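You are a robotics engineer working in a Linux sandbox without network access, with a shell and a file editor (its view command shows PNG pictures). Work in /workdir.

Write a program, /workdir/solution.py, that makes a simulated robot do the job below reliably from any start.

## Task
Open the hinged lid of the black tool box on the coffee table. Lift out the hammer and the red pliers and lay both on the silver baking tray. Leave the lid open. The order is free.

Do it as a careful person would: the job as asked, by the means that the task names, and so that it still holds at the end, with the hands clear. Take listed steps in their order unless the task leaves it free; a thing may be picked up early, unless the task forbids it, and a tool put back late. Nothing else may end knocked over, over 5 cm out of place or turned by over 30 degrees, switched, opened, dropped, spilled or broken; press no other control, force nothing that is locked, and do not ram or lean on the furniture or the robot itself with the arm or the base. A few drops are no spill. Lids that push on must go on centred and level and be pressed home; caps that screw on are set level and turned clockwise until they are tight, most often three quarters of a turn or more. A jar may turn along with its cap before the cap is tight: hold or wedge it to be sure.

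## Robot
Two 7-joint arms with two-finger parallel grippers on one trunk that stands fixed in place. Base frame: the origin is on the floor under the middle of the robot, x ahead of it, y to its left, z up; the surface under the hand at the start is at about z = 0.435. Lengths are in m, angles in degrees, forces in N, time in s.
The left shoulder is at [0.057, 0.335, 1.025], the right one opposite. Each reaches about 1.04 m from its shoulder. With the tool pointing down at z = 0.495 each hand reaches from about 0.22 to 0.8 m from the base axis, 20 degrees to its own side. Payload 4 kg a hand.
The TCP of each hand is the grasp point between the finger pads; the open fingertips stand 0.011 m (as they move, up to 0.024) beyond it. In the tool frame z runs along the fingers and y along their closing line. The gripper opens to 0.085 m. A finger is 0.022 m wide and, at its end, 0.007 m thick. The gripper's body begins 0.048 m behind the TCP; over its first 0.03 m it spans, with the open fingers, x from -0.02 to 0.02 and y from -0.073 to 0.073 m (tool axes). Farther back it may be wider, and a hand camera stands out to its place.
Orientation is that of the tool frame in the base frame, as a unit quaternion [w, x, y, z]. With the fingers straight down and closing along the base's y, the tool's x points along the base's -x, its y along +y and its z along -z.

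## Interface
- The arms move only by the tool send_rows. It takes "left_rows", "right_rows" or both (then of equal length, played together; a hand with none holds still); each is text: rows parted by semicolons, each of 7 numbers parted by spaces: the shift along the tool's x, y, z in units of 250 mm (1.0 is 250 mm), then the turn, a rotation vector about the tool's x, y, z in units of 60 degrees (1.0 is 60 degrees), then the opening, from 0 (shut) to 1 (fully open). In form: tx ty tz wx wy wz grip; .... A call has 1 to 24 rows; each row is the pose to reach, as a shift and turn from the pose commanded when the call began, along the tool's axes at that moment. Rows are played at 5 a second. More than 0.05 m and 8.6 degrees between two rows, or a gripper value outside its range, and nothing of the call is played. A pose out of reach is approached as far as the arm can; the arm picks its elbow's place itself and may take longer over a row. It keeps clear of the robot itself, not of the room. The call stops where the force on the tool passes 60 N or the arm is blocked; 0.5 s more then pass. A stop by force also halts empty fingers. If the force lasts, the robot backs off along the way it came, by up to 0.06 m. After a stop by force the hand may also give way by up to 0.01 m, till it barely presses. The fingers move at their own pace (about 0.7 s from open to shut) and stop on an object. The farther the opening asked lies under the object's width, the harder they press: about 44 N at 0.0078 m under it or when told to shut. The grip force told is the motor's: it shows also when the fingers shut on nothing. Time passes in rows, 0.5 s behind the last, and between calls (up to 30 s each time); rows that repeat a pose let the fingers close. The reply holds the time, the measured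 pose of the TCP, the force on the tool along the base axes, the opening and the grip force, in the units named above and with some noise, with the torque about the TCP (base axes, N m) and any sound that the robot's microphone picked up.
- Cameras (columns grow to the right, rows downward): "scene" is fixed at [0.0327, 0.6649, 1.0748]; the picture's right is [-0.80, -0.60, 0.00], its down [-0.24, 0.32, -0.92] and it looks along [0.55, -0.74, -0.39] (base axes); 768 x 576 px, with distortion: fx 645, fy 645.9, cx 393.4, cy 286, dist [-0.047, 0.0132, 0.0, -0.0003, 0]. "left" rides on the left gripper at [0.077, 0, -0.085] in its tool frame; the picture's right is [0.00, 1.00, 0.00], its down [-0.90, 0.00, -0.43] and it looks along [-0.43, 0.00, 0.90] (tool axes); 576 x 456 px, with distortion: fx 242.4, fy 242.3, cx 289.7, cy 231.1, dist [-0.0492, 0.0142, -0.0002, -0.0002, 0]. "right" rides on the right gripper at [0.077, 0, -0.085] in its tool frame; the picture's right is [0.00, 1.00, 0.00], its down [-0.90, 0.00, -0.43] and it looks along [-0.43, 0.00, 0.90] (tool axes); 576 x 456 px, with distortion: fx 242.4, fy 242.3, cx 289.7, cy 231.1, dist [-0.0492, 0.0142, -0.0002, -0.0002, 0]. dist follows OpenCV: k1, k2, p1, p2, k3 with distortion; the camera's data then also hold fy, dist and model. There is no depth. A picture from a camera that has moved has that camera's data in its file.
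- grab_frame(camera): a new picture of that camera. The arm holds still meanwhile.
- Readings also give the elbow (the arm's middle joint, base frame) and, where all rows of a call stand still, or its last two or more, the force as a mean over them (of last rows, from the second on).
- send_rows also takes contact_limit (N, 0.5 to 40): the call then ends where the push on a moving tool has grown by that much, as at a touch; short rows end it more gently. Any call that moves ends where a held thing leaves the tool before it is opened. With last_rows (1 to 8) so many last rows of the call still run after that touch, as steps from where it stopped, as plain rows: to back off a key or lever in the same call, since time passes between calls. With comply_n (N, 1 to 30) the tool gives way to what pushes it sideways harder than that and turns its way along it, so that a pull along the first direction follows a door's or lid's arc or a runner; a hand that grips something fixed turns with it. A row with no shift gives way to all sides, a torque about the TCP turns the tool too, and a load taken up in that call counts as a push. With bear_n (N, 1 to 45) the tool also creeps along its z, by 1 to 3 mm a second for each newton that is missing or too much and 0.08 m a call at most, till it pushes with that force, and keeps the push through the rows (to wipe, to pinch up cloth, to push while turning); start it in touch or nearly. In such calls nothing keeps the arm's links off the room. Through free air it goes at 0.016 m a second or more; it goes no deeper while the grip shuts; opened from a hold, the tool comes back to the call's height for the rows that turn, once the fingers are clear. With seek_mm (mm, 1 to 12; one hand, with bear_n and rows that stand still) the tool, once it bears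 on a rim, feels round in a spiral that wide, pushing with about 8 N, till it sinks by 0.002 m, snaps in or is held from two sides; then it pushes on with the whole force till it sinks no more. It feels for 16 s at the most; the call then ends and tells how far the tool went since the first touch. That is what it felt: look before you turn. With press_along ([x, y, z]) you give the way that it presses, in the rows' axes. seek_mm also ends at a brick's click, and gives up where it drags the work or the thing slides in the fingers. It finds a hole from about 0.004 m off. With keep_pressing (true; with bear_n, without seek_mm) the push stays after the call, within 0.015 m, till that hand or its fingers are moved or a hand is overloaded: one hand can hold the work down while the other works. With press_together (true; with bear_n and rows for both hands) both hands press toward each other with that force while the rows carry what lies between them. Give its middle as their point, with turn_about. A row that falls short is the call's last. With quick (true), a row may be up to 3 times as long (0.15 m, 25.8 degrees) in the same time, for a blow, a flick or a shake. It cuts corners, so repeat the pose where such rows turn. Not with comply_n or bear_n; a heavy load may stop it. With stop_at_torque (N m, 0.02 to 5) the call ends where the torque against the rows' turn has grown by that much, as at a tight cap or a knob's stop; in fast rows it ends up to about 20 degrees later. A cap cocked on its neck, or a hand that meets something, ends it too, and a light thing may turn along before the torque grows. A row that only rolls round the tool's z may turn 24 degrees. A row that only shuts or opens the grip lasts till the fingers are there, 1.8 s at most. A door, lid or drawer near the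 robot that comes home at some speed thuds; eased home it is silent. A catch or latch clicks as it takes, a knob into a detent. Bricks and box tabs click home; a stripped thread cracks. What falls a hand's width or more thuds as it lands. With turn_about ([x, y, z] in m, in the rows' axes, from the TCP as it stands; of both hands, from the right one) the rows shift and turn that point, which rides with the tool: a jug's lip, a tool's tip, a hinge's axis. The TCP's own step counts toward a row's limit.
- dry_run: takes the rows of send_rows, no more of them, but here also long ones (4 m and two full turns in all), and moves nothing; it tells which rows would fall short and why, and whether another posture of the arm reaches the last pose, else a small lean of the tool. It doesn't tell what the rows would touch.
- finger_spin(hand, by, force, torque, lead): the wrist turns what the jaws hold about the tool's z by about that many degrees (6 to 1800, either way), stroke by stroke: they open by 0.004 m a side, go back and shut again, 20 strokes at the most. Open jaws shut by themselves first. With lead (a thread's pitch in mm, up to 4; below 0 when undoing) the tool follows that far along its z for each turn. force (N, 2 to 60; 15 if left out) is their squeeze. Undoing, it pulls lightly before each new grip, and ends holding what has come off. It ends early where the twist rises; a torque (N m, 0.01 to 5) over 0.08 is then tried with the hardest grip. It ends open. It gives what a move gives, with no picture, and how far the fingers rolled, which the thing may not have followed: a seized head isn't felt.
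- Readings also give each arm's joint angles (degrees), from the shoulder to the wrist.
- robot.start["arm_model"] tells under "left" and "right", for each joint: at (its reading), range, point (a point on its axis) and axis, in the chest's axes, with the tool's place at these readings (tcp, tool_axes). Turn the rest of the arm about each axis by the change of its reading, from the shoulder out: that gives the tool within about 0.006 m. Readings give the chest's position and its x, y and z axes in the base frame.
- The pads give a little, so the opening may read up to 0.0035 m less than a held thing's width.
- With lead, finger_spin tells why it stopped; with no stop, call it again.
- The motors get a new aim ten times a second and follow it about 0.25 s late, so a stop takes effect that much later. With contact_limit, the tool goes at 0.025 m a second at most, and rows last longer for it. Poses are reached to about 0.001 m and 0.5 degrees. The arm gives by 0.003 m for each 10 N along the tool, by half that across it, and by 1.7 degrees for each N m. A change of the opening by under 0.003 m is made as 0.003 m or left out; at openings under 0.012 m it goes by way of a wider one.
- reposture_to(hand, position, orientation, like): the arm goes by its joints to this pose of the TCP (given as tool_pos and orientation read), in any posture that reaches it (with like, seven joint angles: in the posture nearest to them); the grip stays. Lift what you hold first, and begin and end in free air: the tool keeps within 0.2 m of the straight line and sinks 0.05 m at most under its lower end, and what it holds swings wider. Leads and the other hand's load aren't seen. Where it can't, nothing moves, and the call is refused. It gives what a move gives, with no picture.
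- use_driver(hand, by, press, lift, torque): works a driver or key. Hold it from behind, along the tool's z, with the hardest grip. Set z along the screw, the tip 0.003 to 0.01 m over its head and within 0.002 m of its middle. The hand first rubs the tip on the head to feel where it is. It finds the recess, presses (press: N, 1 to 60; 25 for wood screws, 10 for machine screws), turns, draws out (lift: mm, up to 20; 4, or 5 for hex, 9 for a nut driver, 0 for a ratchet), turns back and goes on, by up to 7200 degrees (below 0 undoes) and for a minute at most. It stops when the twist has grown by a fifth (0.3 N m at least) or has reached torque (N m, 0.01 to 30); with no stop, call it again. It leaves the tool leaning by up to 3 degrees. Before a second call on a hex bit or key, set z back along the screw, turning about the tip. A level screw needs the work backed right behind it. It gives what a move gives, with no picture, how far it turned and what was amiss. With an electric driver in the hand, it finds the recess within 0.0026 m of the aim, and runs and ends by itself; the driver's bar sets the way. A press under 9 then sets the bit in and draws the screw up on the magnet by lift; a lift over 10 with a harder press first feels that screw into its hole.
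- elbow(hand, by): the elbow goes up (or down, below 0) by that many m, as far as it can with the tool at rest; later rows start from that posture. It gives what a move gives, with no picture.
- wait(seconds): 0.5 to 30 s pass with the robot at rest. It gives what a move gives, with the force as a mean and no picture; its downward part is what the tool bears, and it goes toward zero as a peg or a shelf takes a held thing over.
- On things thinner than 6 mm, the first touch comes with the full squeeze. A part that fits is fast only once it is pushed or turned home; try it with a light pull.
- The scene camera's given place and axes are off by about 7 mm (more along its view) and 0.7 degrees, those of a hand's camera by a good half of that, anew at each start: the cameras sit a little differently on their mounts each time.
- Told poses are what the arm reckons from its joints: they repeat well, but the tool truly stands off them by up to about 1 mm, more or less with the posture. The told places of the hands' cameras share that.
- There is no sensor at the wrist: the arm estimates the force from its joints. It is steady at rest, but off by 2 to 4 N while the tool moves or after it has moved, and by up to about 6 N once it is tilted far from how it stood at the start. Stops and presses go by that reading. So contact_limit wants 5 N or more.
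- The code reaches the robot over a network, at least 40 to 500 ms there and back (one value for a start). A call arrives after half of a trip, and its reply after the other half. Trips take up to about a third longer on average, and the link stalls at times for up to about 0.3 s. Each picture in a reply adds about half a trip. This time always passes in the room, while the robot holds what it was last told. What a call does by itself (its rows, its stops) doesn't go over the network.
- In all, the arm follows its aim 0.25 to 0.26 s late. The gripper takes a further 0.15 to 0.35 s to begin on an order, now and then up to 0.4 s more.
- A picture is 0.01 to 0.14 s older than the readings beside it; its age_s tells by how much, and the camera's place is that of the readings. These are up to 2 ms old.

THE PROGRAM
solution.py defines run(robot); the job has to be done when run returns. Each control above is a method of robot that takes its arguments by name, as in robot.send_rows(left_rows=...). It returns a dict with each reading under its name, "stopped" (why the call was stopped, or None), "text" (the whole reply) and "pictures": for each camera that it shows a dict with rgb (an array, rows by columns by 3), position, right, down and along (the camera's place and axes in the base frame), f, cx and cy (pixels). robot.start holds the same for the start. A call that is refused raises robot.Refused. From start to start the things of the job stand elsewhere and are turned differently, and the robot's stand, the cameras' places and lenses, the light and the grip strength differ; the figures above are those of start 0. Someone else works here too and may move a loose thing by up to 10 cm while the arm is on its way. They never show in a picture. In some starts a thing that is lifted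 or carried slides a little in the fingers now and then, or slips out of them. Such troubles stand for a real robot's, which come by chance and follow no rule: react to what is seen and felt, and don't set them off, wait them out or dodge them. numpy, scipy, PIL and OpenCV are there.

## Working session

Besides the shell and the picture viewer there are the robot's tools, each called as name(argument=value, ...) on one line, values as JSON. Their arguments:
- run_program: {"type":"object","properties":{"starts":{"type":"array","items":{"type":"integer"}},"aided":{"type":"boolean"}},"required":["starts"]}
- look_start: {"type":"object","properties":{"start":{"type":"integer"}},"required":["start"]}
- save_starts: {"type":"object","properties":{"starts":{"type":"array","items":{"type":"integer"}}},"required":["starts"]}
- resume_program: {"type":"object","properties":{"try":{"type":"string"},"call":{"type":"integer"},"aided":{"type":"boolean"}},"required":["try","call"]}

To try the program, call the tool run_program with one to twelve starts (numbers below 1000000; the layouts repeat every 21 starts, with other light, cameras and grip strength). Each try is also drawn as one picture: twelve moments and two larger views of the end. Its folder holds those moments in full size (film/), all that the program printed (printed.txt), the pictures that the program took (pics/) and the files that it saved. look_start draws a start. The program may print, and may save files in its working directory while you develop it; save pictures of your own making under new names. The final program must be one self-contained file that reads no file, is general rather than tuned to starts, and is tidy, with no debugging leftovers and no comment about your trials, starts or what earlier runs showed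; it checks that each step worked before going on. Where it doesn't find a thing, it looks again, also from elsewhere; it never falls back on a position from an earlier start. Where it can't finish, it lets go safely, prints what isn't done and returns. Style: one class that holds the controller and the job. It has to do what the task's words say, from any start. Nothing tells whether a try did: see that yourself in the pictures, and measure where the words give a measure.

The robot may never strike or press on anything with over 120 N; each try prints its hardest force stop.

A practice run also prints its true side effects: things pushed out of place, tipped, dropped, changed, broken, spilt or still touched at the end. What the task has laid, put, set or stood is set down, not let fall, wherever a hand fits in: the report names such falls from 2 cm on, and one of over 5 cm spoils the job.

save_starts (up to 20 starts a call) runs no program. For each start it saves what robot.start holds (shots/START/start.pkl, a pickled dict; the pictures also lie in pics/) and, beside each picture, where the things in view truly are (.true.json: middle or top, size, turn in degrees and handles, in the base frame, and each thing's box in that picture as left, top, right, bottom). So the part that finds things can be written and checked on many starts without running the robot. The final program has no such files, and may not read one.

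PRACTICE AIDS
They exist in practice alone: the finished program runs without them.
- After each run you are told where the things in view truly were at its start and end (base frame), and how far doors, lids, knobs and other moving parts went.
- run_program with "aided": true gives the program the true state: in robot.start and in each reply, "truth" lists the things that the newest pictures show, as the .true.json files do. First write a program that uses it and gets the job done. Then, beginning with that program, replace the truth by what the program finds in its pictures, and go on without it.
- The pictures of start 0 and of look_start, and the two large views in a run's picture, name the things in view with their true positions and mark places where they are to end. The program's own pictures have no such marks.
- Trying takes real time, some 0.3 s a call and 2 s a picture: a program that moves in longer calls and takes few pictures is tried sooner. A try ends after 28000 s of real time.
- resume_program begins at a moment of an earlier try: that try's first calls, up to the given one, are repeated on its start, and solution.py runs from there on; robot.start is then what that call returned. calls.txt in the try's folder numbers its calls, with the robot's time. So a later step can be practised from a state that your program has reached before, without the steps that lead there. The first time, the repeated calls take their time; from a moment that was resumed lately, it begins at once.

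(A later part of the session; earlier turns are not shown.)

```bash
cd /workdir; python3 tools/summ2.py 032; for n in 161 162 159; do echo == $n; grep -v "choose\| box whole" runs/032_start$n/log.txt | sed -n '12,200p' | cut -c1-175; done
```

```text
032_start154 L7 swung102 H carry:r- H carry:r+ P carry:l+ P carry:l+ | Done.
032_start155 L8 swung103 H carry:r+ P carry:l+ P carry:r+ | Done.
032_start156 L9 swung102 H carry:r+ P carry:l+ P doubt22:pliers:0.24 noshut P doubt26:tray:1.09 carry:r+ | Done.
032_start157 L10 swung102 H carry:r+ P carry:l+ P carry:r+ | Done.
032_start158 L11 swung102 H carry:l+ P carry:l+ P carry:r+ | Done.
032_start159 L12 swung102 H carry:r+ P carry:l- P carry:l- P carry:l+ P carry:r+ | Done.
032_start160 L13 swung102 H carry:l+ P carry:l+ P doubt22:pliers:0.99 noshut P doubt25:pliers:0.98 carry:l+ | Done.
032_start161 L14 swung102 H carry:l- H carry:l+ H doubt21:hammer:1.02 carry:r+ P carry:l+ P carry:r- P carry:r+ | Done.
032_start162 L15 swung103 H carry:l+ P carry:l+ P doubt22:pliers:0.15 noshut P carry:l+ P carry:l+ P carry:r+ | Done.
032_start163 L16 swung102 H doubt15:tray:1.07 carry:r+ P carry:l+ P carry:r- P carry:r+ | Done.
032_start164 L17 swung102 H carry:l+ P carry:l+ P carry:r+ | Done.
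032_start165 L18 swung102 H carry:r+ P carry:l- P doubt22:pliers:0.21 noshut P carry:r+ | Done.
== 161
245.8 at hammer left [0.5989, 0.1394, 0.4663] F [-0.2, 1.3, 0.2] T [-0.16, -0.02, 0.13] gap 0.0484 [ 0.0002 -0.0012 -0.0005] stopped in row 6 (left hand): the force on the too
245.8   close 14 hammer whole 1.07 part 1.55 [ 0.687   0.1337 -4.0273]  err [-9.9 -1.9] -1.0
248.1 shut left [0.5991, 0.1397, 0.4672] F [0.8, 0.5, 2.4] T [-0.07, 0.16, 0.11] gap 0.0244 43.5 
255.4 carried left [0.5977, 0.1412, 0.6076] F [0.3, 1.6, -0.3] T [-0.2, 0.1, 0.11] gap 0.0 False stopped in row 5 (left hand): the held thing left the tool; the comman
271.2   spot 15 pliers whole 2.18 part 1.54 [ 0.7002  0.2187 -3.0185]  err [0.6 0.8] -0.0
271.2   spot 15 hammer whole 2.25 part 1.65 [ 0.6943  0.1233 -3.7048]  err [ 1.3 -0.6] -0.7
293.5   close 16 hammer whole 1.71 part 1.68 [ 0.6954  0.1222 -3.0957]  err [ 2.5 -1.7] -0.1
304.5 at hammer left [0.5947, 0.1323, 0.468] F [0.2, 1.5, 0.5] T [-0.24, -0.01, 0.16] gap 0.0484 [ 0.0001  0.0004 -0.0006] stopped in row 6 (left hand): the force on the tool 
304.5   close 17 hammer whole 0.62 part 1.29 [ 0.6813  0.1337 -3.1794]  err [16.4 -1.4] -0.2
306.8 shut left [0.5948, 0.1321, 0.4682] F [-0.9, 0.9, 1.1] T [0.13, -0.04, 0.05] gap 0.0235 43.7 
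323.4   close 18 tray whole 0.56 part 1.23 [ 0.6791 -0.1567  3.5327]  err [ 3.  -1.9] -0.5
334.8 down left [0.5752, -0.191, 0.4682] F [1.6, 2.5, -0.4] T [-0.33, 0.06, 0.09] gap 0.0235 [-0.0001  0.0005 -0.0004] stopped in row 11 (left hand): the force on the tool cha
336.3 carried left [0.575, -0.1911, 0.4683] F [-0.4, 2.2, -0.3] T [-0.37, -0.12, 0.14] gap 0.0476 True 
362.8   spot 19 tray whole 1.50 part 1.52 [ 0.6723 -0.1585  4.0509]  err [-0.9 -3.4] 0.1
362.8   spot 19 hammer whole 1.93 part 1.53 [ 0.645  -0.1917  5.2972]  err [-0.4 -3.7] 0.3
372.4   close 20 hammer whole 1.64 part 1.40 [ 0.6473 -0.19    4.9776]  err [ 2.2 -2.2] -0.0
383.6 at hammer right [0.5526, -0.1984, 0.4603] F [-0.1, 0.6, 1.7] T [-0.01, 0.16, -0.1] gap 0.0484 [-0.0001 -0.0002 -0.0001] stopped in row 6 (right hand): the force on the t
383.6   close 21 hammer whole 0.70 part 1.02 [ 0.6447 -0.1879  5.8744]  err [-0.3  0.1] 0.9
385.9 shut right [0.554, -0.2002, 0.4629] F [-0.4, -0.9, 5.8] T [-0.19, -0.01, 0.1] gap 0.0241 43.6 
393.4 down right [0.5812, -0.2101, 0.4703] F [0.0, -0.7, -2.5] T [0.11, -0.19, -0.01] gap 0.0235 [ 0.0005 -0.      0.0099] stopped in row 5 (right hand): the force on the tool
395.1 down right [0.5812, -0.2102, 0.4702] F [-0.5, -1.2, -1.9] T [0.23, -0.01, -0.03] gap 0.0235 [ 0.0005 -0.0001  0.0098] stopped in row 5 (right hand): the force on the too
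396.8 carried right [0.5812, -0.2098, 0.4705] F [0.4, -0.7, 0.9] T [0.22, 0.02, -0.08] gap 0.0479 True 
407.2   spot 22 tray whole 1.74 part 1.66 [ 0.6708 -0.1583  3.8697]  err [-0.5 -3.2] -0.1
407.2   spot 22 hammer whole 1.83 part 1.49 [ 0.6703 -0.2061  4.7863]  err [ 0.1 -3.2] 0.8
434.1   spot 23 pliers whole 2.20 part 1.55 [ 0.7011  0.2184 -2.8196]  err [1.6 0.5] 0.2
454.3   close 24 pliers whole 2.17 part 1.56 [ 0.7016  0.219  -3.0604]  err [2.1 1.1] -0.1
465.1 at pliers left [0.705, 0.195, 0.4682] F [-1.0, -0.5, 0.7] T [0.1, -0.1, 0.09] gap 0.028 [ 0.0011 -0.0004 -0.0009] stopped in row 6 (left hand): the force on the tool cha
465.1   close 25 pliers whole 1.13 part 1.23 [ 0.7023  0.2186 -2.6193]  err [2.7 0.8] 0.4
467.4 shut left [0.7051, 0.1957, 0.4683] F [-1.1, 1.0, 1.1] T [0.11, -0.18, 0.05] gap 0.0157 43.9 
477.8 down left [0.6419, 0.1638, 0.4684] F [-0.4, 0.5, 0.4] T [-0.06, 0.08, 0.02] gap 0.0157 [-0.0003 -0.0003 -0.0007] stopped in row 10 (left hand): the force on the tool cha
479.5 carried left [0.642, 0.1637, 0.4685] F [0.3, 0.3, -0.1] T [-0.03, 0.02, 0.01] gap 0.028 True 
490.1   spot 26 pliers whole 2.25 part 1.59 [ 0.6299  0.1847 16.581 ]  err [0.7 1.1] -0.4
519.0   close 27 pliers whole 2.19 part 1.61 [ 0.6298  0.186  17.0311]  err [0.9 2.4] 0.0
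530.1 at pliers right [0.6342, 0.1677, 0.4663] F [-0.3, 0.9, 1.2] T [-0.16, 0.05, -0.06] gap 0.0283 [ 0.0013 -0.0006 -0.0004] stopped in row 6 (right hand): the force on the t
530.1   close 28 pliers whole 1.68 part 1.60 [ 0.6296  0.1853 16.688 ]  err [0.5 1.8] -0.3
532.3 shut right [0.6342, 0.1676, 0.4666] F [-1.2, -0.1, 1.5] T [-0.17, -0.07, -0.03] gap 0.0165 43.4 
536.1 carried right [0.6339, 0.1671, 0.5431] F [-0.4, -0.4, -0.4] T [0.13, 0.07, -0.02] gap 0.0 False stopped in row 16 (right hand): the held thing left the tool; the comm
555.8   spot 29 pliers whole 2.23 part 1.58 [ 0.625   0.1731 17.5256]  err [0.7 1.5] -0.5
582.2   close 30 pliers whole 2.27 part 1.60 [ 0.6249  0.1743 17.7642]  err [1.  2.7] -0.2
593.3 at pliers right [0.6327, 0.1578, 0.4661] F [-0.3, 1.0, 1.0] T [-0.08, -0.09, -0.09] gap 0.028 [ 0.0014  0.0005 -0.0003] stopped in row 6 (right hand): the force on the t
593.3   close 31 pliers whole 1.65 part 1.54 [ 0.6261  0.1743 17.445 ]  err [1.9 1.3] -0.6
595.4 shut right [0.6316, 0.1581, 0.4664] F [0.0, -0.2, 1.4] T [-0.08, -0.05, -0.05] gap 0.0165 43.6 
610.1   close 32 tray whole 1.07 part 1.59 [ 0.6699 -0.1532  3.9363]  err [-1.   1.8] -0.1
621.2 down right [0.6717, -0.1458, 0.4688] F [-0.2, 0.8, 0.0] T [-0.04, -0.03, -0.08] gap 0.0165 [0.0009 0.0007 0.0024] stopped in row 8 (right hand): the force on the tool ch
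622.6 carried right [0.6719, -0.1458, 0.4689] F [-0.2, 0.6, -0.1] T [-0.12, 0.01, -0.07] gap 0.028 True 
639.3   spot 33 tray whole 1.76 part 1.68 [ 0.6709 -0.1583  3.8178]  err [-0.3 -3.3] -0.2
639.3   spot 33 hammer whole 1.84 part 1.49 [ 0.671  -0.2063  4.8805]  err [ 0.8 -3.3] 0.9
639.3   spot 33 pliers whole 1.98 part 1.46 [ 0.6686 -0.1264 16.2893] 9 err [ -0.8 -10.5] -5.7
686.9   spot 35 tray whole 1.72 part 1.64 [ 0.671  -0.1587  3.778 ]  err [-0.3 -3.7] -0.2
686.9   spot 35 pliers whole 1.93 part 1.44 [ 0.6676 -0.1264 16.1311] 9 err [ -1.7 -10.2] -5.9
686.9   spot 35 hammer whole 1.82 part 1.48 [ 0.6707 -0.2064  4.9596]  err [ 0.5 -3.4] 1.0
696.5   spot 36 tray whole 1.85 part 1.71 [ 0.6707 -0.1586  3.8553]  err [-0.5 -3.6] -0.1
696.5   spot 36 hammer whole 1.85 part 1.49 [ 0.6701 -0.2065  4.977 ]  err [-0.1 -3.5] 1.0
696.5   spot 36 pliers whole 1.99 part 1.47 [ 0.6675 -0.1262 15.8124] 9 err [-1.7 -9.9] -6.2
== 162
229.2 at hammer left [0.6079, 0.1331, 0.4666] F [1.2, 0.2, 2.1] T [0.01, 0.26, 0.01] gap 0.0484 [-0.0007  0.0005 -0.0002] stopped in row 6 (left hand): the force on the tool c
229.2   close 14 hammer whole 0.95 part 1.52 [ 0.7045  0.1267 -1.0757]  err [-3.5  1.6] 0.9
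231.3 shut left [0.6082, 0.1331, 0.4677] F [-1.2, 0.1, 4.1] T [0.13, 0.01, -0.02] gap 0.025 25.9 
245.3   close 15 tray whole 0.76 part 1.30 [ 0.6658 -0.1425  7.1882]  err [3.9 0.1] 0.2
255.2 down left [0.5677, -0.1843, 0.4761] F [0.3, 0.0, -2.8] T [0.01, 0.01, 0.0] gap 0.0242 [-0.     -0.0001  0.0093] stopped in row 5 (left hand): the force on the tool chang
257.5 down left [0.5684, -0.1858, 0.4696] F [0.3, -1.4, -2.4] T [0.06, 0.15, 0.21] gap 0.025 [ 0.0007 -0.0016  0.0028] stopped in row 8 (left hand): the force on the tool chan
259.0 carried left [0.5683, -0.1849, 0.471] F [-1.3, 0.1, 1.7] T [-0.03, -0.15, 0.03] gap 0.048 True 
284.4   spot 16 tray whole 1.69 part 1.70 [ 0.6649 -0.144   6.9321]  err [ 2.7 -1.3] -0.1
284.4   spot 16 hammer whole 1.93 part 1.52 [ 0.67   -0.177   7.3178]  err [ 2.8 -2.4] 0.3
310.9   spot 17 pliers whole 2.17 part 1.54 [ 0.7116  0.2057 -1.7926]  err [ 2.1 -3.2] 0.2
335.9   close 18 pliers whole 2.04 part 1.71 [ 0.711   0.2116 -3.2113]  err [1.2 2.6] -1.2
346.0 at pliers left [0.7105, 0.1884, 0.4696] F [-2.5, -0.8, 3.3] T [-0.02, -0.15, -0.05] gap 0.0285 [ 0.0005 -0.0003 -0.0002] stopped in row 6 (left hand): the force on the t
346.0   close 19 pliers whole 1.21 part 1.34 [ 0.7103  0.2108 -3.1125]  err [0.6 1.8] -1.1
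347.6 shut left [0.71, 0.1883, 0.4684] F [-0.7, -0.6, 1.3] T [0.0, -0.03, 0.0] gap 0.0164 26.4 
357.6 down left [0.6433, 0.1494, 0.4695] F [-1.1, -1.6, 3.1] T [0.13, 0.08, 0.14] gap 0.0156 [ 0.0006  0.0005 -0.0003] stopped in row 10 (left hand): the force on the tool cha
358.9 carried left [0.6433, 0.1494, 0.4695] F [-0.9, -1.3, 3.1] T [0.14, 0.09, 0.13] gap 0.0281 True 
375.6   spot 20 pliers whole 2.26 part 1.60 [ 0.6402  0.1682 -0.1571]  err [ 1.2 -2.8] -0.2
405.6   close 21 pliers whole 2.21 part 1.61 [ 0.6413  0.1721 -0.1686]  err [2.3 1.1] -0.2
415.9 at pliers right [0.6392, 0.1559, 0.4665] F [1.1, -0.6, 1.2] T [-0.15, 0.28, 0.06] gap 0.0285 [ 0.0001  0.0015 -0.0002] stopped in row 6 (right hand): the force on the to
415.9   close 22 pliers whole -0.02 part 0.15 [0.6281 0.1704 0.7824]  err [24.8 77.2] -15.2
415.9 shut right [0.6392, 0.1559, 0.4665] F [1.1, -0.6, 1.2] T [-0.15, 0.28, 0.06] gap 0.0285 0.0 
434.0   spot 23 pliers whole 2.30 part 1.61 [ 0.6273  0.0877 15.6125]  err [ 1.3 -2.1] -0.4
461.9   close 24 pliers whole 1.98 part 1.60 [ 0.628   0.0898 16.118 ]  err [ 2.5 -0.3] 0.1
472.1 at pliers left [0.6312, 0.1148, 0.468] F [-0.6, 0.3, 0.9] T [0.17, -0.18, 0.06] gap 0.0277 [-0.0011  0.     -0.0001] stopped in row 6 (left hand): the force on the tool 
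472.1   close 25 pliers whole 1.15 part 1.30 [ 0.6274  0.0912 16.2304]  err [2.4 1.2] 0.2
473.7 shut left [0.6314, 0.1151, 0.4678] F [-1.7, -0.2, 1.3] T [0.34, -0.13, 0.03] gap 0.016 26.5 
482.4 down left [0.646, 0.1548, 0.4681] F [1.3, 0.3, 2.4] T [0.06, 0.15, 0.05] gap 0.0156 [ 0.001  -0.0001 -0.    ] stopped in row 10 (left hand): the force on the tool change
483.7 carried left [0.6451, 0.1551, 0.4682] F [2.8, 0.4, 1.3] T [0.06, 0.26, 0.0] gap 0.0277 True 
492.7   spot 26 pliers whole 2.22 part 1.58 [ 0.6397  0.1247 18.4188]  err [-0.2 -2.9] -0.6
511.7   close 27 pliers whole 2.26 part 1.60 [ 0.6411  0.1269 18.5861]  err [ 1.9 -1.2] -0.4
521.8 at pliers left [0.6446, 0.1473, 0.4659] F [-1.1, -0.3, 2.6] T [0.14, -0.09, 0.1] gap 0.0277 [0.0015 0.0012 0.003 ] stopped in row 5 (left hand): the force on the tool ch
521.8   close 28 pliers whole 1.19 part 1.26 [ 0.6405  0.1282 18.8751]  err [1.7 0.2] -0.1
523.4 shut left [0.6438, 0.1466, 0.4661] F [0.4, 0.7, -0.5] T [0.14, 0.1, 0.0] gap 0.016 26.4 
531.8 down left [0.6518, 0.1672, 0.466] F [-0.2, 1.0, -0.4] T [-0.02, -0.05, 0.24] gap 0.016 [0.0015 0.0002 0.0031] stopped in row 8 (left hand): the force on the tool changed
533.1 carried left [0.6511, 0.1676, 0.4662] F [0.5, 0.5, 1.5] T [0.04, 0.13, 0.13] gap 0.0281 True 
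541.9   spot 29 pliers whole 2.25 part 1.59 [ 0.6414  0.1455 -1.5224]  err [ 1.9 -3.4] 0.5
573.7   close 30 pliers whole 2.05 part 1.62 [ 0.6427  0.1492 -1.5535]  err [3.  0.3] 0.4
584.5 at pliers right [0.6391, 0.133, 0.4668] F [1.6, 2.3, -0.8] T [-0.5, 0.13, -0.11] gap 0.0285 [-0.0011  0.      0.0015] stopped in row 6 (right hand): the force on the too
584.5   close 31 pliers whole 1.67 part 1.58 [ 0.6413  0.1495 -2.0737]  err [1.5 0.6] -0.1
586.3 shut right [0.6388, 0.1335, 0.4668] F [0.5, 3.3, -1.2] T [-0.33, 0.06, 0.04] gap 0.0168 26.0 
601.0   close 32 tray whole 0.82 part 1.43 [ 0.6639 -0.1423  7.2028]  err [1.9 0.4] 0.2
612.1 down right [0.6664, -0.1295, 0.4673] F [1.3, 1.5, 0.8] T [-0.23, 0.16, 0.0] gap 0.0168 [0.0009 0.0006 0.002 ] stopped in row 10 (right hand): the force on the tool chang
613.4 carried right [0.6654, -0.1293, 0.4673] F [2.1, 1.6, -1.1] T [-0.29, 0.13, 0.01] gap 0.0277 True 
629.5   spot 33 tray whole 1.70 part 1.66 [ 0.6647 -0.1442  7.0728]  err [ 2.5 -1.6] 0.1
629.5   spot 33 hammer whole 2.06 part 1.58 [ 0.6698 -0.1771  7.3173]  err [ 2.5 -2.4] 0.3
629.5   spot 33 pliers whole 1.98 part 1.49 [ 0.6567 -0.1079 38.2862] 12 err [ -0.1 -10.6] -10.7
672.3   spot 35 tray whole 1.76 part 1.72 [ 0.6647 -0.1444  6.9238]  err [ 2.5 -1.7] -0.1
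672.3   spot 35 pliers whole 2.01 part 1.50 [ 0.6565 -0.1075 37.6871] 12 err [  0.  -10.1] -11.3
672.3   spot 35 hammer whole 2.04 part 1.58 [ 0.6694 -0.1773  7.3146]  err [ 2.1 -2.6] 0.3
681.2   spot 36 tray whole 1.70 part 1.69 [ 0.6646 -0.1442  6.9919]  err [ 2.5 -1.5] -0.0
681.2   spot 36 hammer whole 2.05 part 1.58 [ 0.6695 -0.1772  7.364 ]  err [ 2.2 -2.5] 0.4
681.2   spot 36 pliers whole 2.04 part 1.51 [ 0.6566 -0.1076 37.6485] 12 err [  0.1 -10.2] -11.4
== 159
241.3 at hammer right [0.5204, 0.0912, 0.4648] F [-0.3, -0.6, 5.0] T [0.18, 0.07, 0.13] gap 0.0489 [ 0.0009  0.0014 -0.0012] 
241.3   close 14 hammer whole 0.91 part 1.43 [ 0.608   0.0834 -3.2847]  err [-7.  -0.8] -1.3
243.5 shut right [0.5215, 0.092, 0.4664] F [-0.5, 1.0, 4.8] T [0.17, 0.02, -0.01] gap 0.0244 37.6 
257.2   close 15 tray whole 0.85 part 1.54 [ 0.6418 -0.2057  2.0457]  err [ 2.7 -1.8] -1.0
267.1 down right [0.544, -0.2518, 0.4677] F [-0.2, -1.6, -2.0] T [0.08, 0.18, 0.22] gap 0.0244 [ 0.0003 -0.0001  0.0017] stopped in row 9 (right hand): the force on the tool c
268.5 carried right [0.5442, -0.2519, 0.4678] F [0.4, -1.7, -0.3] T [0.01, 0.06, 0.09] gap 0.0484 True 
285.9   spot 16 tray whole 1.74 part 1.73 [ 0.6409 -0.2049  2.2843]  err [ 1.8 -1. ] -0.7
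285.9   spot 16 hammer whole 1.79 part 1.44 [ 0.6395 -0.251   2.5678]  err [ 1.5 -1. ] 0.6
312.0   spot 17 pliers whole 2.14 part 1.54 [ 0.6209  0.1669 -1.9609]  err [4.2 0. ] 0.0
339.9   close 18 pliers whole 2.09 part 1.64 [ 0.6197  0.1681 -2.5612]  err [2.9 1.2] -0.6
349.4 at pliers left [0.6228, 0.143, 0.4677] F [-0.6, 1.3, 4.3] T [-0.35, 0.22, 0.16] gap 0.0281 [ 0.0007 -0.0015 -0.0014] 
349.4   close 19 pliers whole 1.35 part 1.34 [ 0.6187  0.1672 -2.6641]  err [2.  0.3] -0.7
350.7 shut left [0.6236, 0.1449, 0.4678] F [1.2, 2.6, 3.8] T [-0.28, 0.13, 0.09] gap 0.0156 37.7 
352.4 carried left [0.6213, 0.1435, 0.4918] F [1.2, 0.3, -1.5] T [-0.06, -0.12, -0.15] gap 0.0 False stopped in row 6 (left hand): the held thing left the tool; the comman
370.9   spot 20 pliers whole 2.17 part 1.55 [ 0.6192  0.1658 -0.9409]  err [ 4.4 -0.1] 0.1
393.1   close 21 pliers whole 2.21 part 1.58 [ 0.6165  0.1662 -0.9862]  err [1.7 0.3] 0.0
402.8 at pliers left [0.6236, 0.1427, 0.4657] F [1.6, 2.2, 0.6] T [-0.48, 0.09, 0.06] gap 0.0276 [ 0.0001 -0.001  -0.001 ] stopped in row 6 (left hand): the force on the tool 
402.8   close 22 pliers whole 1.01 part 1.16 [ 0.6158  0.1671 -0.8688]  err [0.9 1.1] 0.1
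404.7 shut left [0.6241, 0.1424, 0.4664] F [2.1, 1.6, 2.1] T [-0.33, 0.17, -0.09] gap 0.0161 37.3 
406.7 carried left [0.6228, 0.1447, 0.4972] F [1.6, 2.0, -0.8] T [-0.28, 0.26, 0.07] gap 0.0 False stopped in row 8 (left hand): the held thing left the tool; the comman
416.1   spot 23 pliers whole 2.17 part 1.55 [0.6158 0.1628 0.1306]  err [ 3.8 -0.2] 0.1
435.0   close 24 pliers whole 2.21 part 1.58 [0.6135 0.1638 0.0861]  err [1.5 0.8] 0.1
444.5 at pliers left [0.6207, 0.1407, 0.4653] F [-1.5, 1.3, 5.6] T [-0.42, 0.17, 0.03] gap 0.0283 [-0.0003 -0.0007 -0.0014] 
444.5   close 25 pliers whole 1.08 part 1.19 [0.6133 0.164  0.1329]  err [1.3 1. ] 0.1
446.0 shut left [0.622, 0.1423, 0.4653] F [-1.1, 1.5, 5.4] T [-0.17, -0.2, 0.03] gap 0.0161 38.1 
455.1 down left [0.5592, 0.1107, 0.4653] F [0.9, 0.9, -1.5] T [-0.22, 0.15, 0.11] gap 0.0161 [ 0.0007  0.0004 -0.0014] stopped in row 10 (left hand): the force on the tool cha
456.3 carried left [0.5597, 0.1106, 0.4657] F [0.8, 1.6, 1.2] T [-0.3, 0.06, 0.06] gap 0.0281 True 
464.7   spot 26 pliers whole 2.18 part 1.57 [ 0.5545  0.1304 -1.3201]  err [ 3.7 -0.6] -0.3
496.4   close 27 pliers whole 2.23 part 1.59 [ 0.553   0.1322 -1.6981]  err [2.1 1.2] -0.7
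506.1 at pliers right [0.5572, 0.1136, 0.4652] F [-0.1, 0.0, 1.3] T [-0.1, 0.06, 0.27] gap 0.0283 [ 0.0007  0.0002 -0.0005] stopped in row 6 (right hand): the force on the too
506.1   close 28 pliers whole 1.08 part 1.15 [ 0.5518  0.1318 -2.2488]  err [0.9 0.8] -1.2
507.5 shut right [0.5579, 0.1129, 0.4654] F [1.2, -1.4, 1.6] T [0.08, 0.24, 0.21] gap 0.0161 37.3 
521.4   close 29 tray whole 0.76 part 1.37 [ 0.6382 -0.2046  1.5563]  err [-0.8 -0.6] -1.4
531.7 down right [0.6433, -0.1791, 0.4654] F [-0.6, -1.6, -2.2] T [0.04, -0.11, 0.13] gap 0.0161 [-0.0006 -0.0006 -0.0003] stopped in row 10 (right hand): the force on the too
532.9 carried right [0.6434, -0.1789, 0.4656] F [-1.3, -2.3, -0.7] T [0.21, -0.19, 0.13] gap 0.0276 True 
552.0   spot 30 tray whole 1.82 part 1.76 [ 0.6407 -0.2047  2.4405]  err [ 1.6 -0.8] -0.6
552.0   spot 30 hammer whole 1.87 part 1.47 [ 0.6398 -0.2505  2.5142]  err [ 1.8 -0.6] 0.5
552.0   spot 30 pliers whole 2.02 part 1.49 [ 0.6333 -0.1531 19.1199] 12 err [ -1.9 -10.8] -10.9
604.0   spot 32 tray whole 1.76 part 1.76 [ 0.6405 -0.205   2.3513]  err [ 1.4 -1.1] -0.6
604.0   spot 32 pliers whole 2.10 part 1.52 [ 0.6334 -0.1537 19.5821] 12 err [ -2.1 -11.4] -10.4
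604.0   spot 32 hammer whole 1.89 part 1.49 [ 0.6402 -0.2507  2.4661]  err [ 2.2 -0.8] 0.5
612.3   spot 33 tray whole 1.72 part 1.73 [ 0.6406 -0.2046  2.2757]  err [ 1.6 -0.7] -0.7
612.3   spot 33 hammer whole 1.89 part 1.48 [ 0.6403 -0.2508  2.5002]  err [ 2.3 -0.8] 0.5
612.3   spot 33 pliers whole 2.07 part 1.49 [ 0.6347 -0.1538 20.3492] 12 err [ -1.  -12.1] -9.7
```

```bash
cd /workdir; ls src tools; cat tools/mk.sh; wc -l src/*.py; cat src/10_head.py src/20_arm.py src/30_move.py
```

```text
src:
10_head.py
20_arm.py
30_move.py
40_see.py
41_truth.py
45_look.py
50_lid.py
60_tools.py
70_job.py
90_dev.py
95_watch.py
99_run.py

tools:
base.py
d1.py
d2.py
d3.py
d4.py
d5.py
d6.py
ds.py
e1.py
e10.py
e2.py
e3.py
e4.py
e5.py
e6.py
e7.py
e8.py
e9.py
k1.py
k2.py
kin.py
layouts.py
mk.sh
mont.py
off.py
ov.py
p1.py
p2.py
p3.py
p4.py
p5.py
p6.py
p7.py
p8.py
p9.py
rect.py
res.py
summ.py
summ2.py
t.py
v1.py
v2.py
v3.py
v4.py
v5.py
v6.py
v7.py
v8.py
v9.py
ve.py
ve2.py
ve3.py
ve4.py
vv.py
w1.py
w2.py
x1.py
x2.py
x3.py
x4.py
x5.py
x6.py
x7.py
y1.py
y2.py
#!/bin/bash
cd /workdir/src
case $1 in
dev) cat 10_head.py 20_arm.py 30_move.py 40_see.py 45_look.py 50_lid.py 60_tools.py 70_job.py 90_dev.py 95_watch.py > ../solution.py;;
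esac
python3 -m py_compile ../solution.py
  154 src/10_head.py
  159 src/20_arm.py
  130 src/30_move.py
  176 src/40_see.py
   29 src/41_truth.py
   76 src/45_look.py
  109 src/50_lid.py
  234 src/60_tools.py
   40 src/70_job.py
    9 src/90_dev.py
   32 src/95_watch.py
    3 src/99_run.py
 1151 total
"""Open the tool box and lay the hammer and the pliers on the baking tray."""
import itertools
from collections import namedtuple

import cv2
import numpy as np
from scipy.ndimage import gaussian_filter, map_coordinates
from scipy.optimize import minimize
from scipy.spatial.distance import cdist
from scipy.spatial.transform import Rotation

# A hand's pose in a tool's frame, its opening before it shuts, and the width that it then holds.
Grasp = namedtuple('Grasp', 'hand tool pose gap width')
# How well an outline lies on a picture's edges, as a whole and in the part that is in view. From 1 on it is sure.
Fit = namedtuple('Fit', 'whole part shape place spread')


class ToolBoxJob:
    """Controller and job. Lengths are in m, angles in degrees, forces in N.

    A pose is (position, rotation matrix); a place is (x, y, yaw) on the table.
    The box's x runs along its hinge and its y points to its front.
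    A tool's x runs from its head to the end of its handles.
    """

    HANDS = ('left', 'right')
    DOWN = np.diag([-1.0, 1.0, -1.0])
    OPENING = 0.085
    TABLE = 0.435
    SAFE = 0.87                      # height at which a hand clears the open lid
    HOVER = 0.63                     # height from which a hand goes down by feel
    HOP = 0.035                      # lift for a short carry
    PARK = {'left': (0.42, 0.52, 0.96), 'right': (0.42, -0.52, 0.96)}
    MOTOR_TORQUE = np.array([36.5, 36.5, 36.5, 36.5, 8.3, 8.3, 8.3])
    LOWEST_ELBOW = 0.72
    ARM_LENGTH = 0.735               # from the shoulder to the wrist
    HAND_LENGTH = 0.31               # from the wrist to the TCP

    BOX_HALF = (0.2, 0.1)
    BOX_WALL = 0.005
    RIM = 0.559
    LID_TOP = 0.614
    BAR_TOP = 0.633
    HINGE = (0.0, -0.107, 0.559)
    LID_OPEN = 105.0
    LID_AJAR = 2.4
    FLOORS = {'box': ((0.178, 0.086), 0.439), 'tray': ((0.172, 0.112), 0.439)}   # half size and height

    # Each tool as balls (x, y, radius), and its grips as (x, y, yaw, opening, width held).
    BODY = {'hammer': [(-0.142, y, 0.015) for y in np.linspace(-0.036, 0.036, 5)]
                      + [(x, 0.0, 0.015) for x in np.linspace(-0.12, 0.14, 14)],
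            'pliers': [(x, 0.0, 0.012) for x in (-0.078, -0.06, -0.04)]
                      + [(x, y, 0.008) for x in np.linspace(-0.015, 0.072, 6) for y in (-0.019, 0.019)]}
    GRIPS = {'hammer': [(-0.095, 0.0, 0.0, 0.048, 0.025)],
             'pliers': [(0.008, -0.0175, -7.0, 0.028, 0.015), (0.008, 0.0175, 7.0, 0.028, 0.015)]}
    RIVET = -0.05                    # where the halves of the pliers are joined
    WEIGHT = {'hammer': 6.5, 'pliers': 3.0}
    WAIST = {'hammer': 0.013, 'pliers': 0.0075}      # height at which the handle is widest

    CELL = 0.002                     # grid on which pictures are laid out flat
    # What makes an edge: (mixes of log red, green and blue; a faint step per cell; 1 if it has a sign, else 2).
    CUES = {'any': (np.eye(3), 0.04, 2), 'red': ([(1, -1, 0)], 0.1, 1), 'tan': ([(0.5, 0.5, -1)], 0.04, 1),
            'dark': ([(-0.3, -0.4, -0.3)], 0.08, 1)}
    # Outlines as (mirrorings, strokes). A stroke is (cue, height, corners in mm), with the cue on its left.
    SIDES, ENDS, QUARTERS = ((1, 1), (1, -1)), ((1, 1), (-1, 1)), ((1, 1), (1, -1), (-1, 1), (-1, -1))
    OUTLINES = {
        'box': (QUARTERS, [('any', 0.605, [(0, 101), (185, 101)]), ('any', 0.605, [(197, 0), (197, 90)]),
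                           ('any', 0.615, [(99, 0), (99, 60), (105, 66), (170, 66)]),
                           ('dark', 0.626, [(0, 10), (70, 10)]), ('dark', 0.615, [(72, 20), (0, 20)])]),
        'open box': (ENDS, [('dark', 0.559, [(185, 97), (0, 97)]), ('dark', 0.559, [(0, -99), (185, -99)]),
                            ('dark', 0.559, [(194, -88), (194, 0)]), ('dark', 0.559, [(194, 0), (194, 88)]),
                            ('dark', 0.559, [(90, 109), (131, 109)]), ('dark', 0.759, [(0, -157), (150, -157)])]),
        'tray': (QUARTERS, [('any', 0.452, [(0, 136), (180, 136)]), ('any', 0.452, [(196, 0), (196, 120)]),
                            ('any', 0.439, [(0, 120), (170, 120)]), ('any', 0.439, [(179, 0), (179, 110)])]),
        'hammer': (SIDES, [('tan', 0.453, [(-10, 13.5), (-55, 11.8), (-128, 12.8)]), ('tan', 0.453, [(150, 15.5), (50, 14.8), (-10, 13.5)]),
                           ('tan', 0.453, [(-131, 10), (-131, 0)]), ('tan', 0.453, [(157, 0), (155, 11)]),
                           ('any', 0.456, [(-132, 24), (-132, 44)]), ('any', 0.456, [(-152, 24), (-152, 44)]),
                           ('any', 0.456, [(-149, 20), (-135, 20)]), ('any', 0.456, [(-149, 49), (-135, 49)])]),
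        'pliers': (SIDES, [('red', 0.448, [(84, 21), (80, 26.5), (60, 27.2), (25, 26), (0, 23.8), (-16, 20)]),
                           ('red', 0.448, [(-18, 15), (-12, 7), (20, 12), (50, 13.5), (80, 14.5)]),
                           ('any', 0.448, [(-88, 5), (-68, 12.8), (-40, 12), (-22, 16)])])}
    # Strength of the edges from which an outline is sure, as a whole and in part.
    SURE = {'box': (0.21, 0.28), 'open box': (0.38, 0.5), 'tray': (0.155, 0.19), 'hammer': (0.27, 0.42), 'pliers': (0.3, 0.47)}

    def __init__(self, robot):
        self.robot = robot
        self.now = dict(robot.start)
        self.grip = {hand: 1.0 for hand in self.HANDS}
        self.arms = {hand: self.read_arm(hand) for hand in self.HANDS}
        self.shapes = {}
        self.places = {}
        self.laid = set()
        self.spreads = {}
        self.doubted = {}
        self.lid_angle = 0.0
        self.backing = None

    # ------------------------------------------------------------ geometry

    @staticmethod
    def turn(axis, degrees):
        """Rotation about 'x', 'y', 'z' or a unit vector."""
        x, y, z = np.eye(3)['xyz'.index(axis)] if isinstance(axis, str) else axis
        cross = np.array([[0, -z, y], [z, 0, -x], [-y, x, 0]])
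        angle = np.radians(degrees)
        return np.eye(3) + np.sin(angle) * cross + (1 - np.cos(angle)) * cross @ cross

    @staticmethod
    def rotvec(matrix):
        return np.degrees(Rotation.from_matrix(matrix).as_rotvec())

    @staticmethod
    def wrap(degrees, period=360.0):
        return (degrees + period / 2) % period - period / 2

    def from_place(self, place, points):
        return np.asarray(points) @ self.turn('z', place[2]).T + (place[0], place[1], 0.0)

    def to_place(self, place, points):
        return (np.asarray(points) - (place[0], place[1], 0.0)) @ self.turn('z', place[2])

    def placed(self, place, position, rotation):
        """A pose given in a place's frame, in the base frame."""
        return self.from_place(place, position), self.turn('z', place[2]) @ rotation

    @staticmethod
    def distance(place, other):
        return np.hypot(place[0] - other[0], place[1] - other[1])

    @staticmethod
    def shifted(pose, by):
        return pose[0] + by, pose[1]

    @staticmethod
    def raised(pose, height):
        return np.array([pose[0][0], pose[0][1], height]), pose[1]

    @staticmethod
    def swung(pose, centre, rotation):
        return centre + rotation @ (pose[0] - centre), rotation @ pose[1]

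    def between(self, start, ways, step, angle):
        """Poses from start through the ways, at most step and angle apart."""
        poses = []
        for end in ways:
            spin = self.rotvec(start[1].T @ end[1])
            count = int(np.ceil(max(np.linalg.norm(end[0] - start[0]) / step,
                                    np.linalg.norm(spin) / angle, 1e-6)))
            for share in np.arange(1, count + 1) / count:
                part = Rotation.from_rotvec(spin * share, degrees=True).as_matrix()
                poses.append((start[0] + (end[0] - start[0]) * share, start[1] @ part))
            start = end
        return poses

    # ----------------------------------------------------------- arm model

    def read_arm(self, hand):
        model = self.now['arm_model'][hand]
        chest = np.array(self.now['chest position'])
        axes = np.array(self.now['chest axes']).T
        joint_axes = np.array(model['axis']) @ axes.T
        position, rotation = self.pose(hand)
        camera = self.now['pictures'][hand]
        return {'at': np.array(model['at']),
                'range': np.array(model['range']),
                'point': np.array(model['point']) @ axes.T + chest,
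                'axis': joint_axes / np.linalg.norm(joint_axes, axis=1, keepdims=True),
                'tcp': axes @ model['tcp'] + chest,
                'tool': axes @ np.array(model['tool_axes']).T,
                'eye': rotation.T @ (camera['position'] - position),
                'eye error': np.zeros(3),
                'gaze': rotation.T @ camera['along']}

    def forward(self, hand, joints):
        """The tool's pose, and a point and the axis of each joint."""
        arm = self.arms[hand]
        rotation, shift, points, axes = np.eye(3), np.zeros(3), [], []
        for point, axis, angle in zip(arm['point'], arm['axis'], joints - arm['at']):
            points.append(rotation @ point + shift)
            axes.append(rotation @ axis)
            rotation = rotation @ self.turn(axis, angle)
            shift = points[-1] - rotation @ point
        return (rotation @ arm['tcp'] + shift, rotation @ arm['tool']), np.array(points), np.array(axes)

    def solve(self, hand, pose, joints, hold_elbow=False):
        """Joint angles near the given ones that reach the pose, or None."""
        low, high = self.arms[hand]['range'].T + [[3.0], [-3.0]]
        joints, best, idle = np.clip(joints, low, high), np.inf, 0
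        for _ in range(40):
            (position, rotation), points, axes = self.forward(hand, joints)
            miss = np.r_[pose[0] - position, 0.3 * np.radians(self.rotvec(pose[1] @ rotation.T))]
            size = np.linalg.norm(miss)
            if size < 5e-4:
                return joints
            best, idle = (size, 0) if size < 0.97 * best else (best, idle + 1)
            if idle > 3:
                break
            jacobian = np.vstack([np.cross(axes, position - points).T, 0.3 * axes.T])
            if hold_elbow:
                jacobian[:, 2] = 0.0
            for _ in range(3):
                step = np.degrees(jacobian.T @ np.linalg.solve(jacobian @ jacobian.T + 1e-4 * np.eye(6), miss))
                stuck = ((joints >= high) & (step > 0)) | ((joints <= low) & (step < 0))
                if not stuck.any():
                    break
                jacobian[:, stuck] = 0.0
            joints = np.clip(joints + step * min(1.0, 25.0 / np.abs(step).max(initial=1e-9)), low, high)
        return None

    def postures(self, hand, pose):
        """Elbow-up postures that reach the pose."""
        found = []
        last_axis = self.arms[hand]['axis'][6] @ self.arms[hand]['tool'][:, 2]
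        for elbow in (-30.0, -45.0, -60.0, -75.0, -10.0, 10.0, 35.0):
            for roll in (-90.0, 30.0, 150.0):
                joints = np.array([0.0, 75.0, elbow, 80.0, roll, 45.0, 0.0])
                joints[6] = last_axis * self.rotvec(self.forward(hand, joints)[0][1].T @ pose[1])[2]
                joints = self.solve(hand, pose, joints, hold_elbow=True)
                if joints is not None:
                    mirrored = self.wrap(joints * [1, 1, 1, 1, 1, -1, 1] + [0, 0, 0, 0, 180, 0, 180])
                    found += [joints, self.solve(hand, pose, mirrored, hold_elbow=True)]
                    break
        return [joints for joints in found if joints is not None]

    def stretch(self, hand, poses):
        """A quick cost for reaching far; infinite if a pose is surely out of reach."""
        wrists = np.array([position - self.HAND_LENGTH * rotation[:, 2] for position, rotation in poses])
        share = np.linalg.norm(wrists - self.arms[hand]['point'][1], axis=1).max() / self.ARM_LENGTH
        return max(0.0, share - 0.9) * 8.0 if share < 0.99 else np.inf

    def strain(self, points, axes, pose, load):
        """The largest share of a motor's torque that the arm's weight and a load on the tool take up."""
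        shoulder, elbow, wrist = points[1], points[3], points[5]
        torque = np.cross(pose[0] - points, load)
        for carriers, weight, centre in ((3, 22.9, (shoulder + elbow) / 2), (5, 15.8, (elbow + wrist) / 2),
                                         (7, 22.4, (wrist + pose[0]) / 2)):
            torque[:carriers] += np.cross(centre - points[:carriers], (0.0, 0.0, -weight))
        return np.abs((torque * axes).sum(axis=1) / self.MOTOR_TORQUE).max()

    def follow(self, hand, joints, poses, loads):
        """The effort of following the poses from a posture (0 is easy), or None if the arm cannot."""
        limits = self.arms[hand]['range']
        effort = abs(joints[2] + 30.0) / 300.0
        margin, strain, room = 25.0, 0.7, 0.05
        for pose, load in zip(poses, loads):
            joints = self.solve(hand, pose, joints)
            if joints is None:
                return None
            _, points, axes = self.forward(hand, joints)
            links = np.vstack([np.linspace(points[5], points[3], 8), np.linspace(points[3], points[1], 6)])
            room = min(room, self.clearance(np.c_[links, np.full(len(links), 0.05)]))
            margin = min(margin, np.abs(joints[:, None] - limits).min())
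            strain = max(strain, self.strain(points, axes, pose, load))
            if room < 0.012 or points[3, 2] < self.LOWEST_ELBOW:
                return None
        return effort + ((25.0 - margin) / 20.0) ** 2 + ((strain - 0.7) / 0.25) ** 2 + (0.05 - room) / 0.04

    def ranked_postures(self, hand, ways, load):
        """(effort, posture at the first way) for following the ways, best first. The load acts from the second on."""
        free = [ways[0]] + self.between(ways[0], ways[1:2], 0.12, 22.0)[:-1]
        laden = ways[1:2] + self.between(ways[min(1, len(ways) - 1)], ways[2:], 0.12, 22.0)
        loads = [np.zeros(3)] * len(free) + [load] * len(laden)
        options = [(self.follow(hand, joints, free + laden, loads), joints) for joints in self.postures(hand, ways[0])]
        return sorted((option for option in options if option[0] is not None), key=lambda option: option[0])

    # ----------------------------------------------------------- clearance

    def tip_reach(self, gap):
        """How far the fingertips stand beyond the TCP at an opening."""
        return np.sqrt(0.0575 ** 2 - (gap / 2 - 0.0055) ** 2) - 0.033

    def hand_shape(self, hand, gap):
        """The hand as balls (x, y, z, radius) in the tool frame."""
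        if (hand, gap) not in self.shapes:
            tip, half, share = self.tip_reach(gap), gap / 2, gap / self.OPENING
            joint = np.array([half + 0.0257, tip - 0.051])
            knuckle = np.array([0.0555 + 0.0066 * min(1.0, 1.7 * share), -0.063 - 0.024 * share])
            outline = [(half + 0.0035, tip - back, 0.004) for back in (0.004, 0.012, 0.02, 0.03)]
            outline += [(half + 0.011, tip - 0.036, 0.006)]
            outline += [(*point, 0.007) for point in np.linspace(joint, knuckle, 4)]
            balls = [(x, side * y, z, r) for y, z, r in outline for side in (-1, 1) for x in (-0.007, 0.007)]
            balls += [(0.0, y, -0.068, 0.02) for y in (-0.025, 0.0, 0.025)]
            balls += [(0.0, 0.0, -back, 0.041) for back in np.arange(0.105, 0.29, 0.025)]
            balls += [(0.0, 0.0, -0.31, 0.055), (-0.036, 0.0, -0.09, 0.02), (-0.036, 0.0, -0.115, 0.02)]
            balls += [(0.056, y, -0.155, 0.028) for y in (-0.025, 0.0, 0.025)]
            balls += [(*(self.arms[hand]['eye'] - 0.016 * self.arms[hand]['gaze']), 0.025)]
            self.shapes[hand, gap] = np.array(balls)
        return self.shapes[hand, gap]

    @staticmethod
    def posed(balls, pose):
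        return np.c_[balls[:, :3] @ pose[1].T + pose[0], balls[:, 3]]

    @staticmethod
    def block_distance(points, low, high):
        beyond = np.maximum(np.asarray(low) - points, points - np.asarray(high))
        return np.linalg.norm(np.maximum(beyond, 0.0), axis=1) + np.minimum(beyond.max(axis=1), 0.0)

    def clearance(self, balls):
        """Least distance of the balls from the box's walls and its lid."""
        if 'box' not in self.places:
            return 1.0
        points = self.to_place(self.places['box'], balls[:, :3])
        (length, width), wall = self.BOX_HALF, self.BOX_WALL
        folded = np.c_[np.abs(points[:, :2]), points[:, 2]]
        on_lid = (points - self.HINGE) @ self.turn('x', self.lid_angle) + self.HINGE
        distance = np.min([
            self.block_distance(folded, (length - wall, -1.0, 0.0), (length, width, self.RIM)),
            self.block_distance(folded, (-1.0, width - wall, 0.0), (length, width, self.RIM)),
            self.block_distance(on_lid, (-length, -width, self.RIM), (length, width + 0.006, self.LID_TOP)),
            self.block_distance(on_lid, (-0.08, -0.011, self.RIM), (0.08, 0.011, self.BAR_TOP))], axis=0)
        return float((distance - balls[:, 3]).min())

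    # --------------------------------------------------------------- moves

    def call(self, control, **arguments):
        reply = getattr(self.robot, control)(**arguments)
        self.now.update(reply)
        return reply

    def pose(self, hand):
        w, x, y, z = self.now[hand + '_orientation']
        return np.array(self.now[hand + '_tool_pos']), Rotation.from_quat([x, y, z, w]).as_matrix()

    def force(self, hand):
        return np.array(self.now[hand + '_force'])

    def gap(self, hand):
        return self.now[hand + '_finger_gap']

    def rows(self, hand, start, poses):
        lines = []
        for position, rotation in poses:
            row = (*(start[1].T @ (position - start[0]) / 0.25),
                   *(self.rotvec(start[1].T @ rotation) / 60.0), self.grip[hand])
            lines.append(' '.join('%.5f' % value for value in row))
        return {hand + '_rows': ';'.join(lines)}

    def is_at(self, hand, pose, within=0.008):
        position, rotation = self.pose(hand)
        return (np.linalg.norm(position - pose[0]) < within
                and np.linalg.norm(self.rotvec(rotation.T @ pose[1])) < 500 * within)

    def go(self, hand, ways, step=0.04, angle=7.0, **options):
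        """Move through the ways in straight lines. True if nothing stopped the hand."""
        start = self.pose(hand)
        poses = self.between(start, ways, step, angle)
        while poses:
            part, poses = poses[:24], poses[24:]
            if self.call('send_rows', **self.rows(hand, start, part), **options)['stopped']:
                return False
            start = part[-1]
            if not self.is_at(hand, start, 0.02):
                return False
        return True

    def nudge(self, hand, by, step=0.01, **options):
        return self.go(hand, [self.shifted(self.pose(hand), by)], step, **options)

    def creep(self, hand, ways, limit=12.0):
        """Like go, but slowly, and stopping at a touch."""
        return self.go(hand, ways, 0.005, 2.0, contact_limit=limit)

    def feel(self, hand, by, limit=6.0):
        """Creep by the shift until the hand touches something. True if it did."""
        self.nudge(hand, by, 0.002, contact_limit=limit)
        return self.touched()

    def touched(self):
        return 'force' in (self.now['stopped'] or '')

    def set_gap(self, hand, gap):
        self.grip[hand] = float(np.clip(gap / self.OPENING, 0.0, 1.0))
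        self.go(hand, [self.pose(hand)])

    def in_reach(self, hand, ways):
        start = self.pose(hand)
        poses = self.between(start, ways, 0.2, 30.0)
        if len(poses) > 24:
            poses = ways[:24]
        try:
            text = self.robot.dry_run(**self.rows(hand, start, poses))['text']
            if 'every row is in reach' not in text: self.log('dry', len(poses), [p[0].round(3).tolist() for p in poses], text)
            return 'every row is in reach' in text
        except self.robot.Refused:
            return False

    def can_follow(self, hand, ways, weight):
        """Whether the arm can carry a weight through the ways from its present posture."""
        poses = self.between(self.pose(hand), ways, 0.12, 22.0)
        effort = self.follow(hand, np.array(self.now[hand + '_joint angles']), poses, [(0.0, 0.0, -weight)] * len(poses))
        return effort is not None and self.in_reach(hand, ways)

    def reposture(self, hand, pose, joints):
        x, y, z, w = Rotation.from_matrix(pose[1]).as_quat()
        try:
            self.call('reposture_to', hand=hand, position=pose[0].tolist(),
                      orientation=[w, x, y, z], like=joints.tolist())
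        except self.robot.Refused:
            return False
        return self.is_at(hand, pose)

    def rise(self, hand):
        """Straight up to the height at which the hand may travel."""
        if self.pose(hand)[0][2] < self.SAFE - 0.01:
            self.go(hand, [self.raised(self.pose(hand), self.SAFE)])
        return self.pose(hand)[0][2] > self.SAFE - 0.03

    def choose(self, options, load=(0.0, 0.0, 0.0)):
        """Bring a hand high over the start of the best option that its arm can follow, and return that option.

        An option is (cost, hand, ways, anything else).
        """
        ranked = []
        for cost, option in sorted(((option[0] + self.stretch(*option[1:3]), option) for option in options),
                                   key=lambda entry: entry[0]):
            hand, ways = option[1:3]
            if cost == np.inf or len(ranked) >= 4 and cost + 0.3 > ranked[0][0]:
                break
            ways = [self.raised(ways[0], max(self.SAFE, ways[0][0][2])), *ways]
            for effort, joints in self.ranked_postures(hand, ways, load)[:2]:
                change = np.abs(joints - self.now[hand + '_joint angles']).max() / 1200.0
                ranked.append((cost + effort + change, joints, ways, option))
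            ranked.sort(key=lambda entry: entry[0])
        for _, joints, ways, option in ranked[:8]:
            hand = option[1]
            self.log('choose', hand, round(_, 2), round(option[0], 2), joints.round().tolist())
            self.make_room(hand, ways)
            if self.rise(hand) and self.reposture(hand, ways[0], joints) and self.in_reach(hand, ways[1:]):
                return option
        return None

    def make_room(self, hand, ways):
        """Unless the other hand backs the box, raise it, and park it if it is near the ways."""
        other = self.HANDS[1 - self.HANDS.index(hand)]
        side = np.sign(self.PARK[other][1])
        if other != self.backing and self.rise(other):
            if min(side * (self.pose(other)[0][1] - way[0][1]) for way in ways) < 0.4:
                self.park(other)

    def park(self, hand):
        pose = np.array(self.PARK[hand]), self.DOWN
        return self.is_at(hand, pose) or bool(self.choose([(0.0, hand, [pose])]))
```

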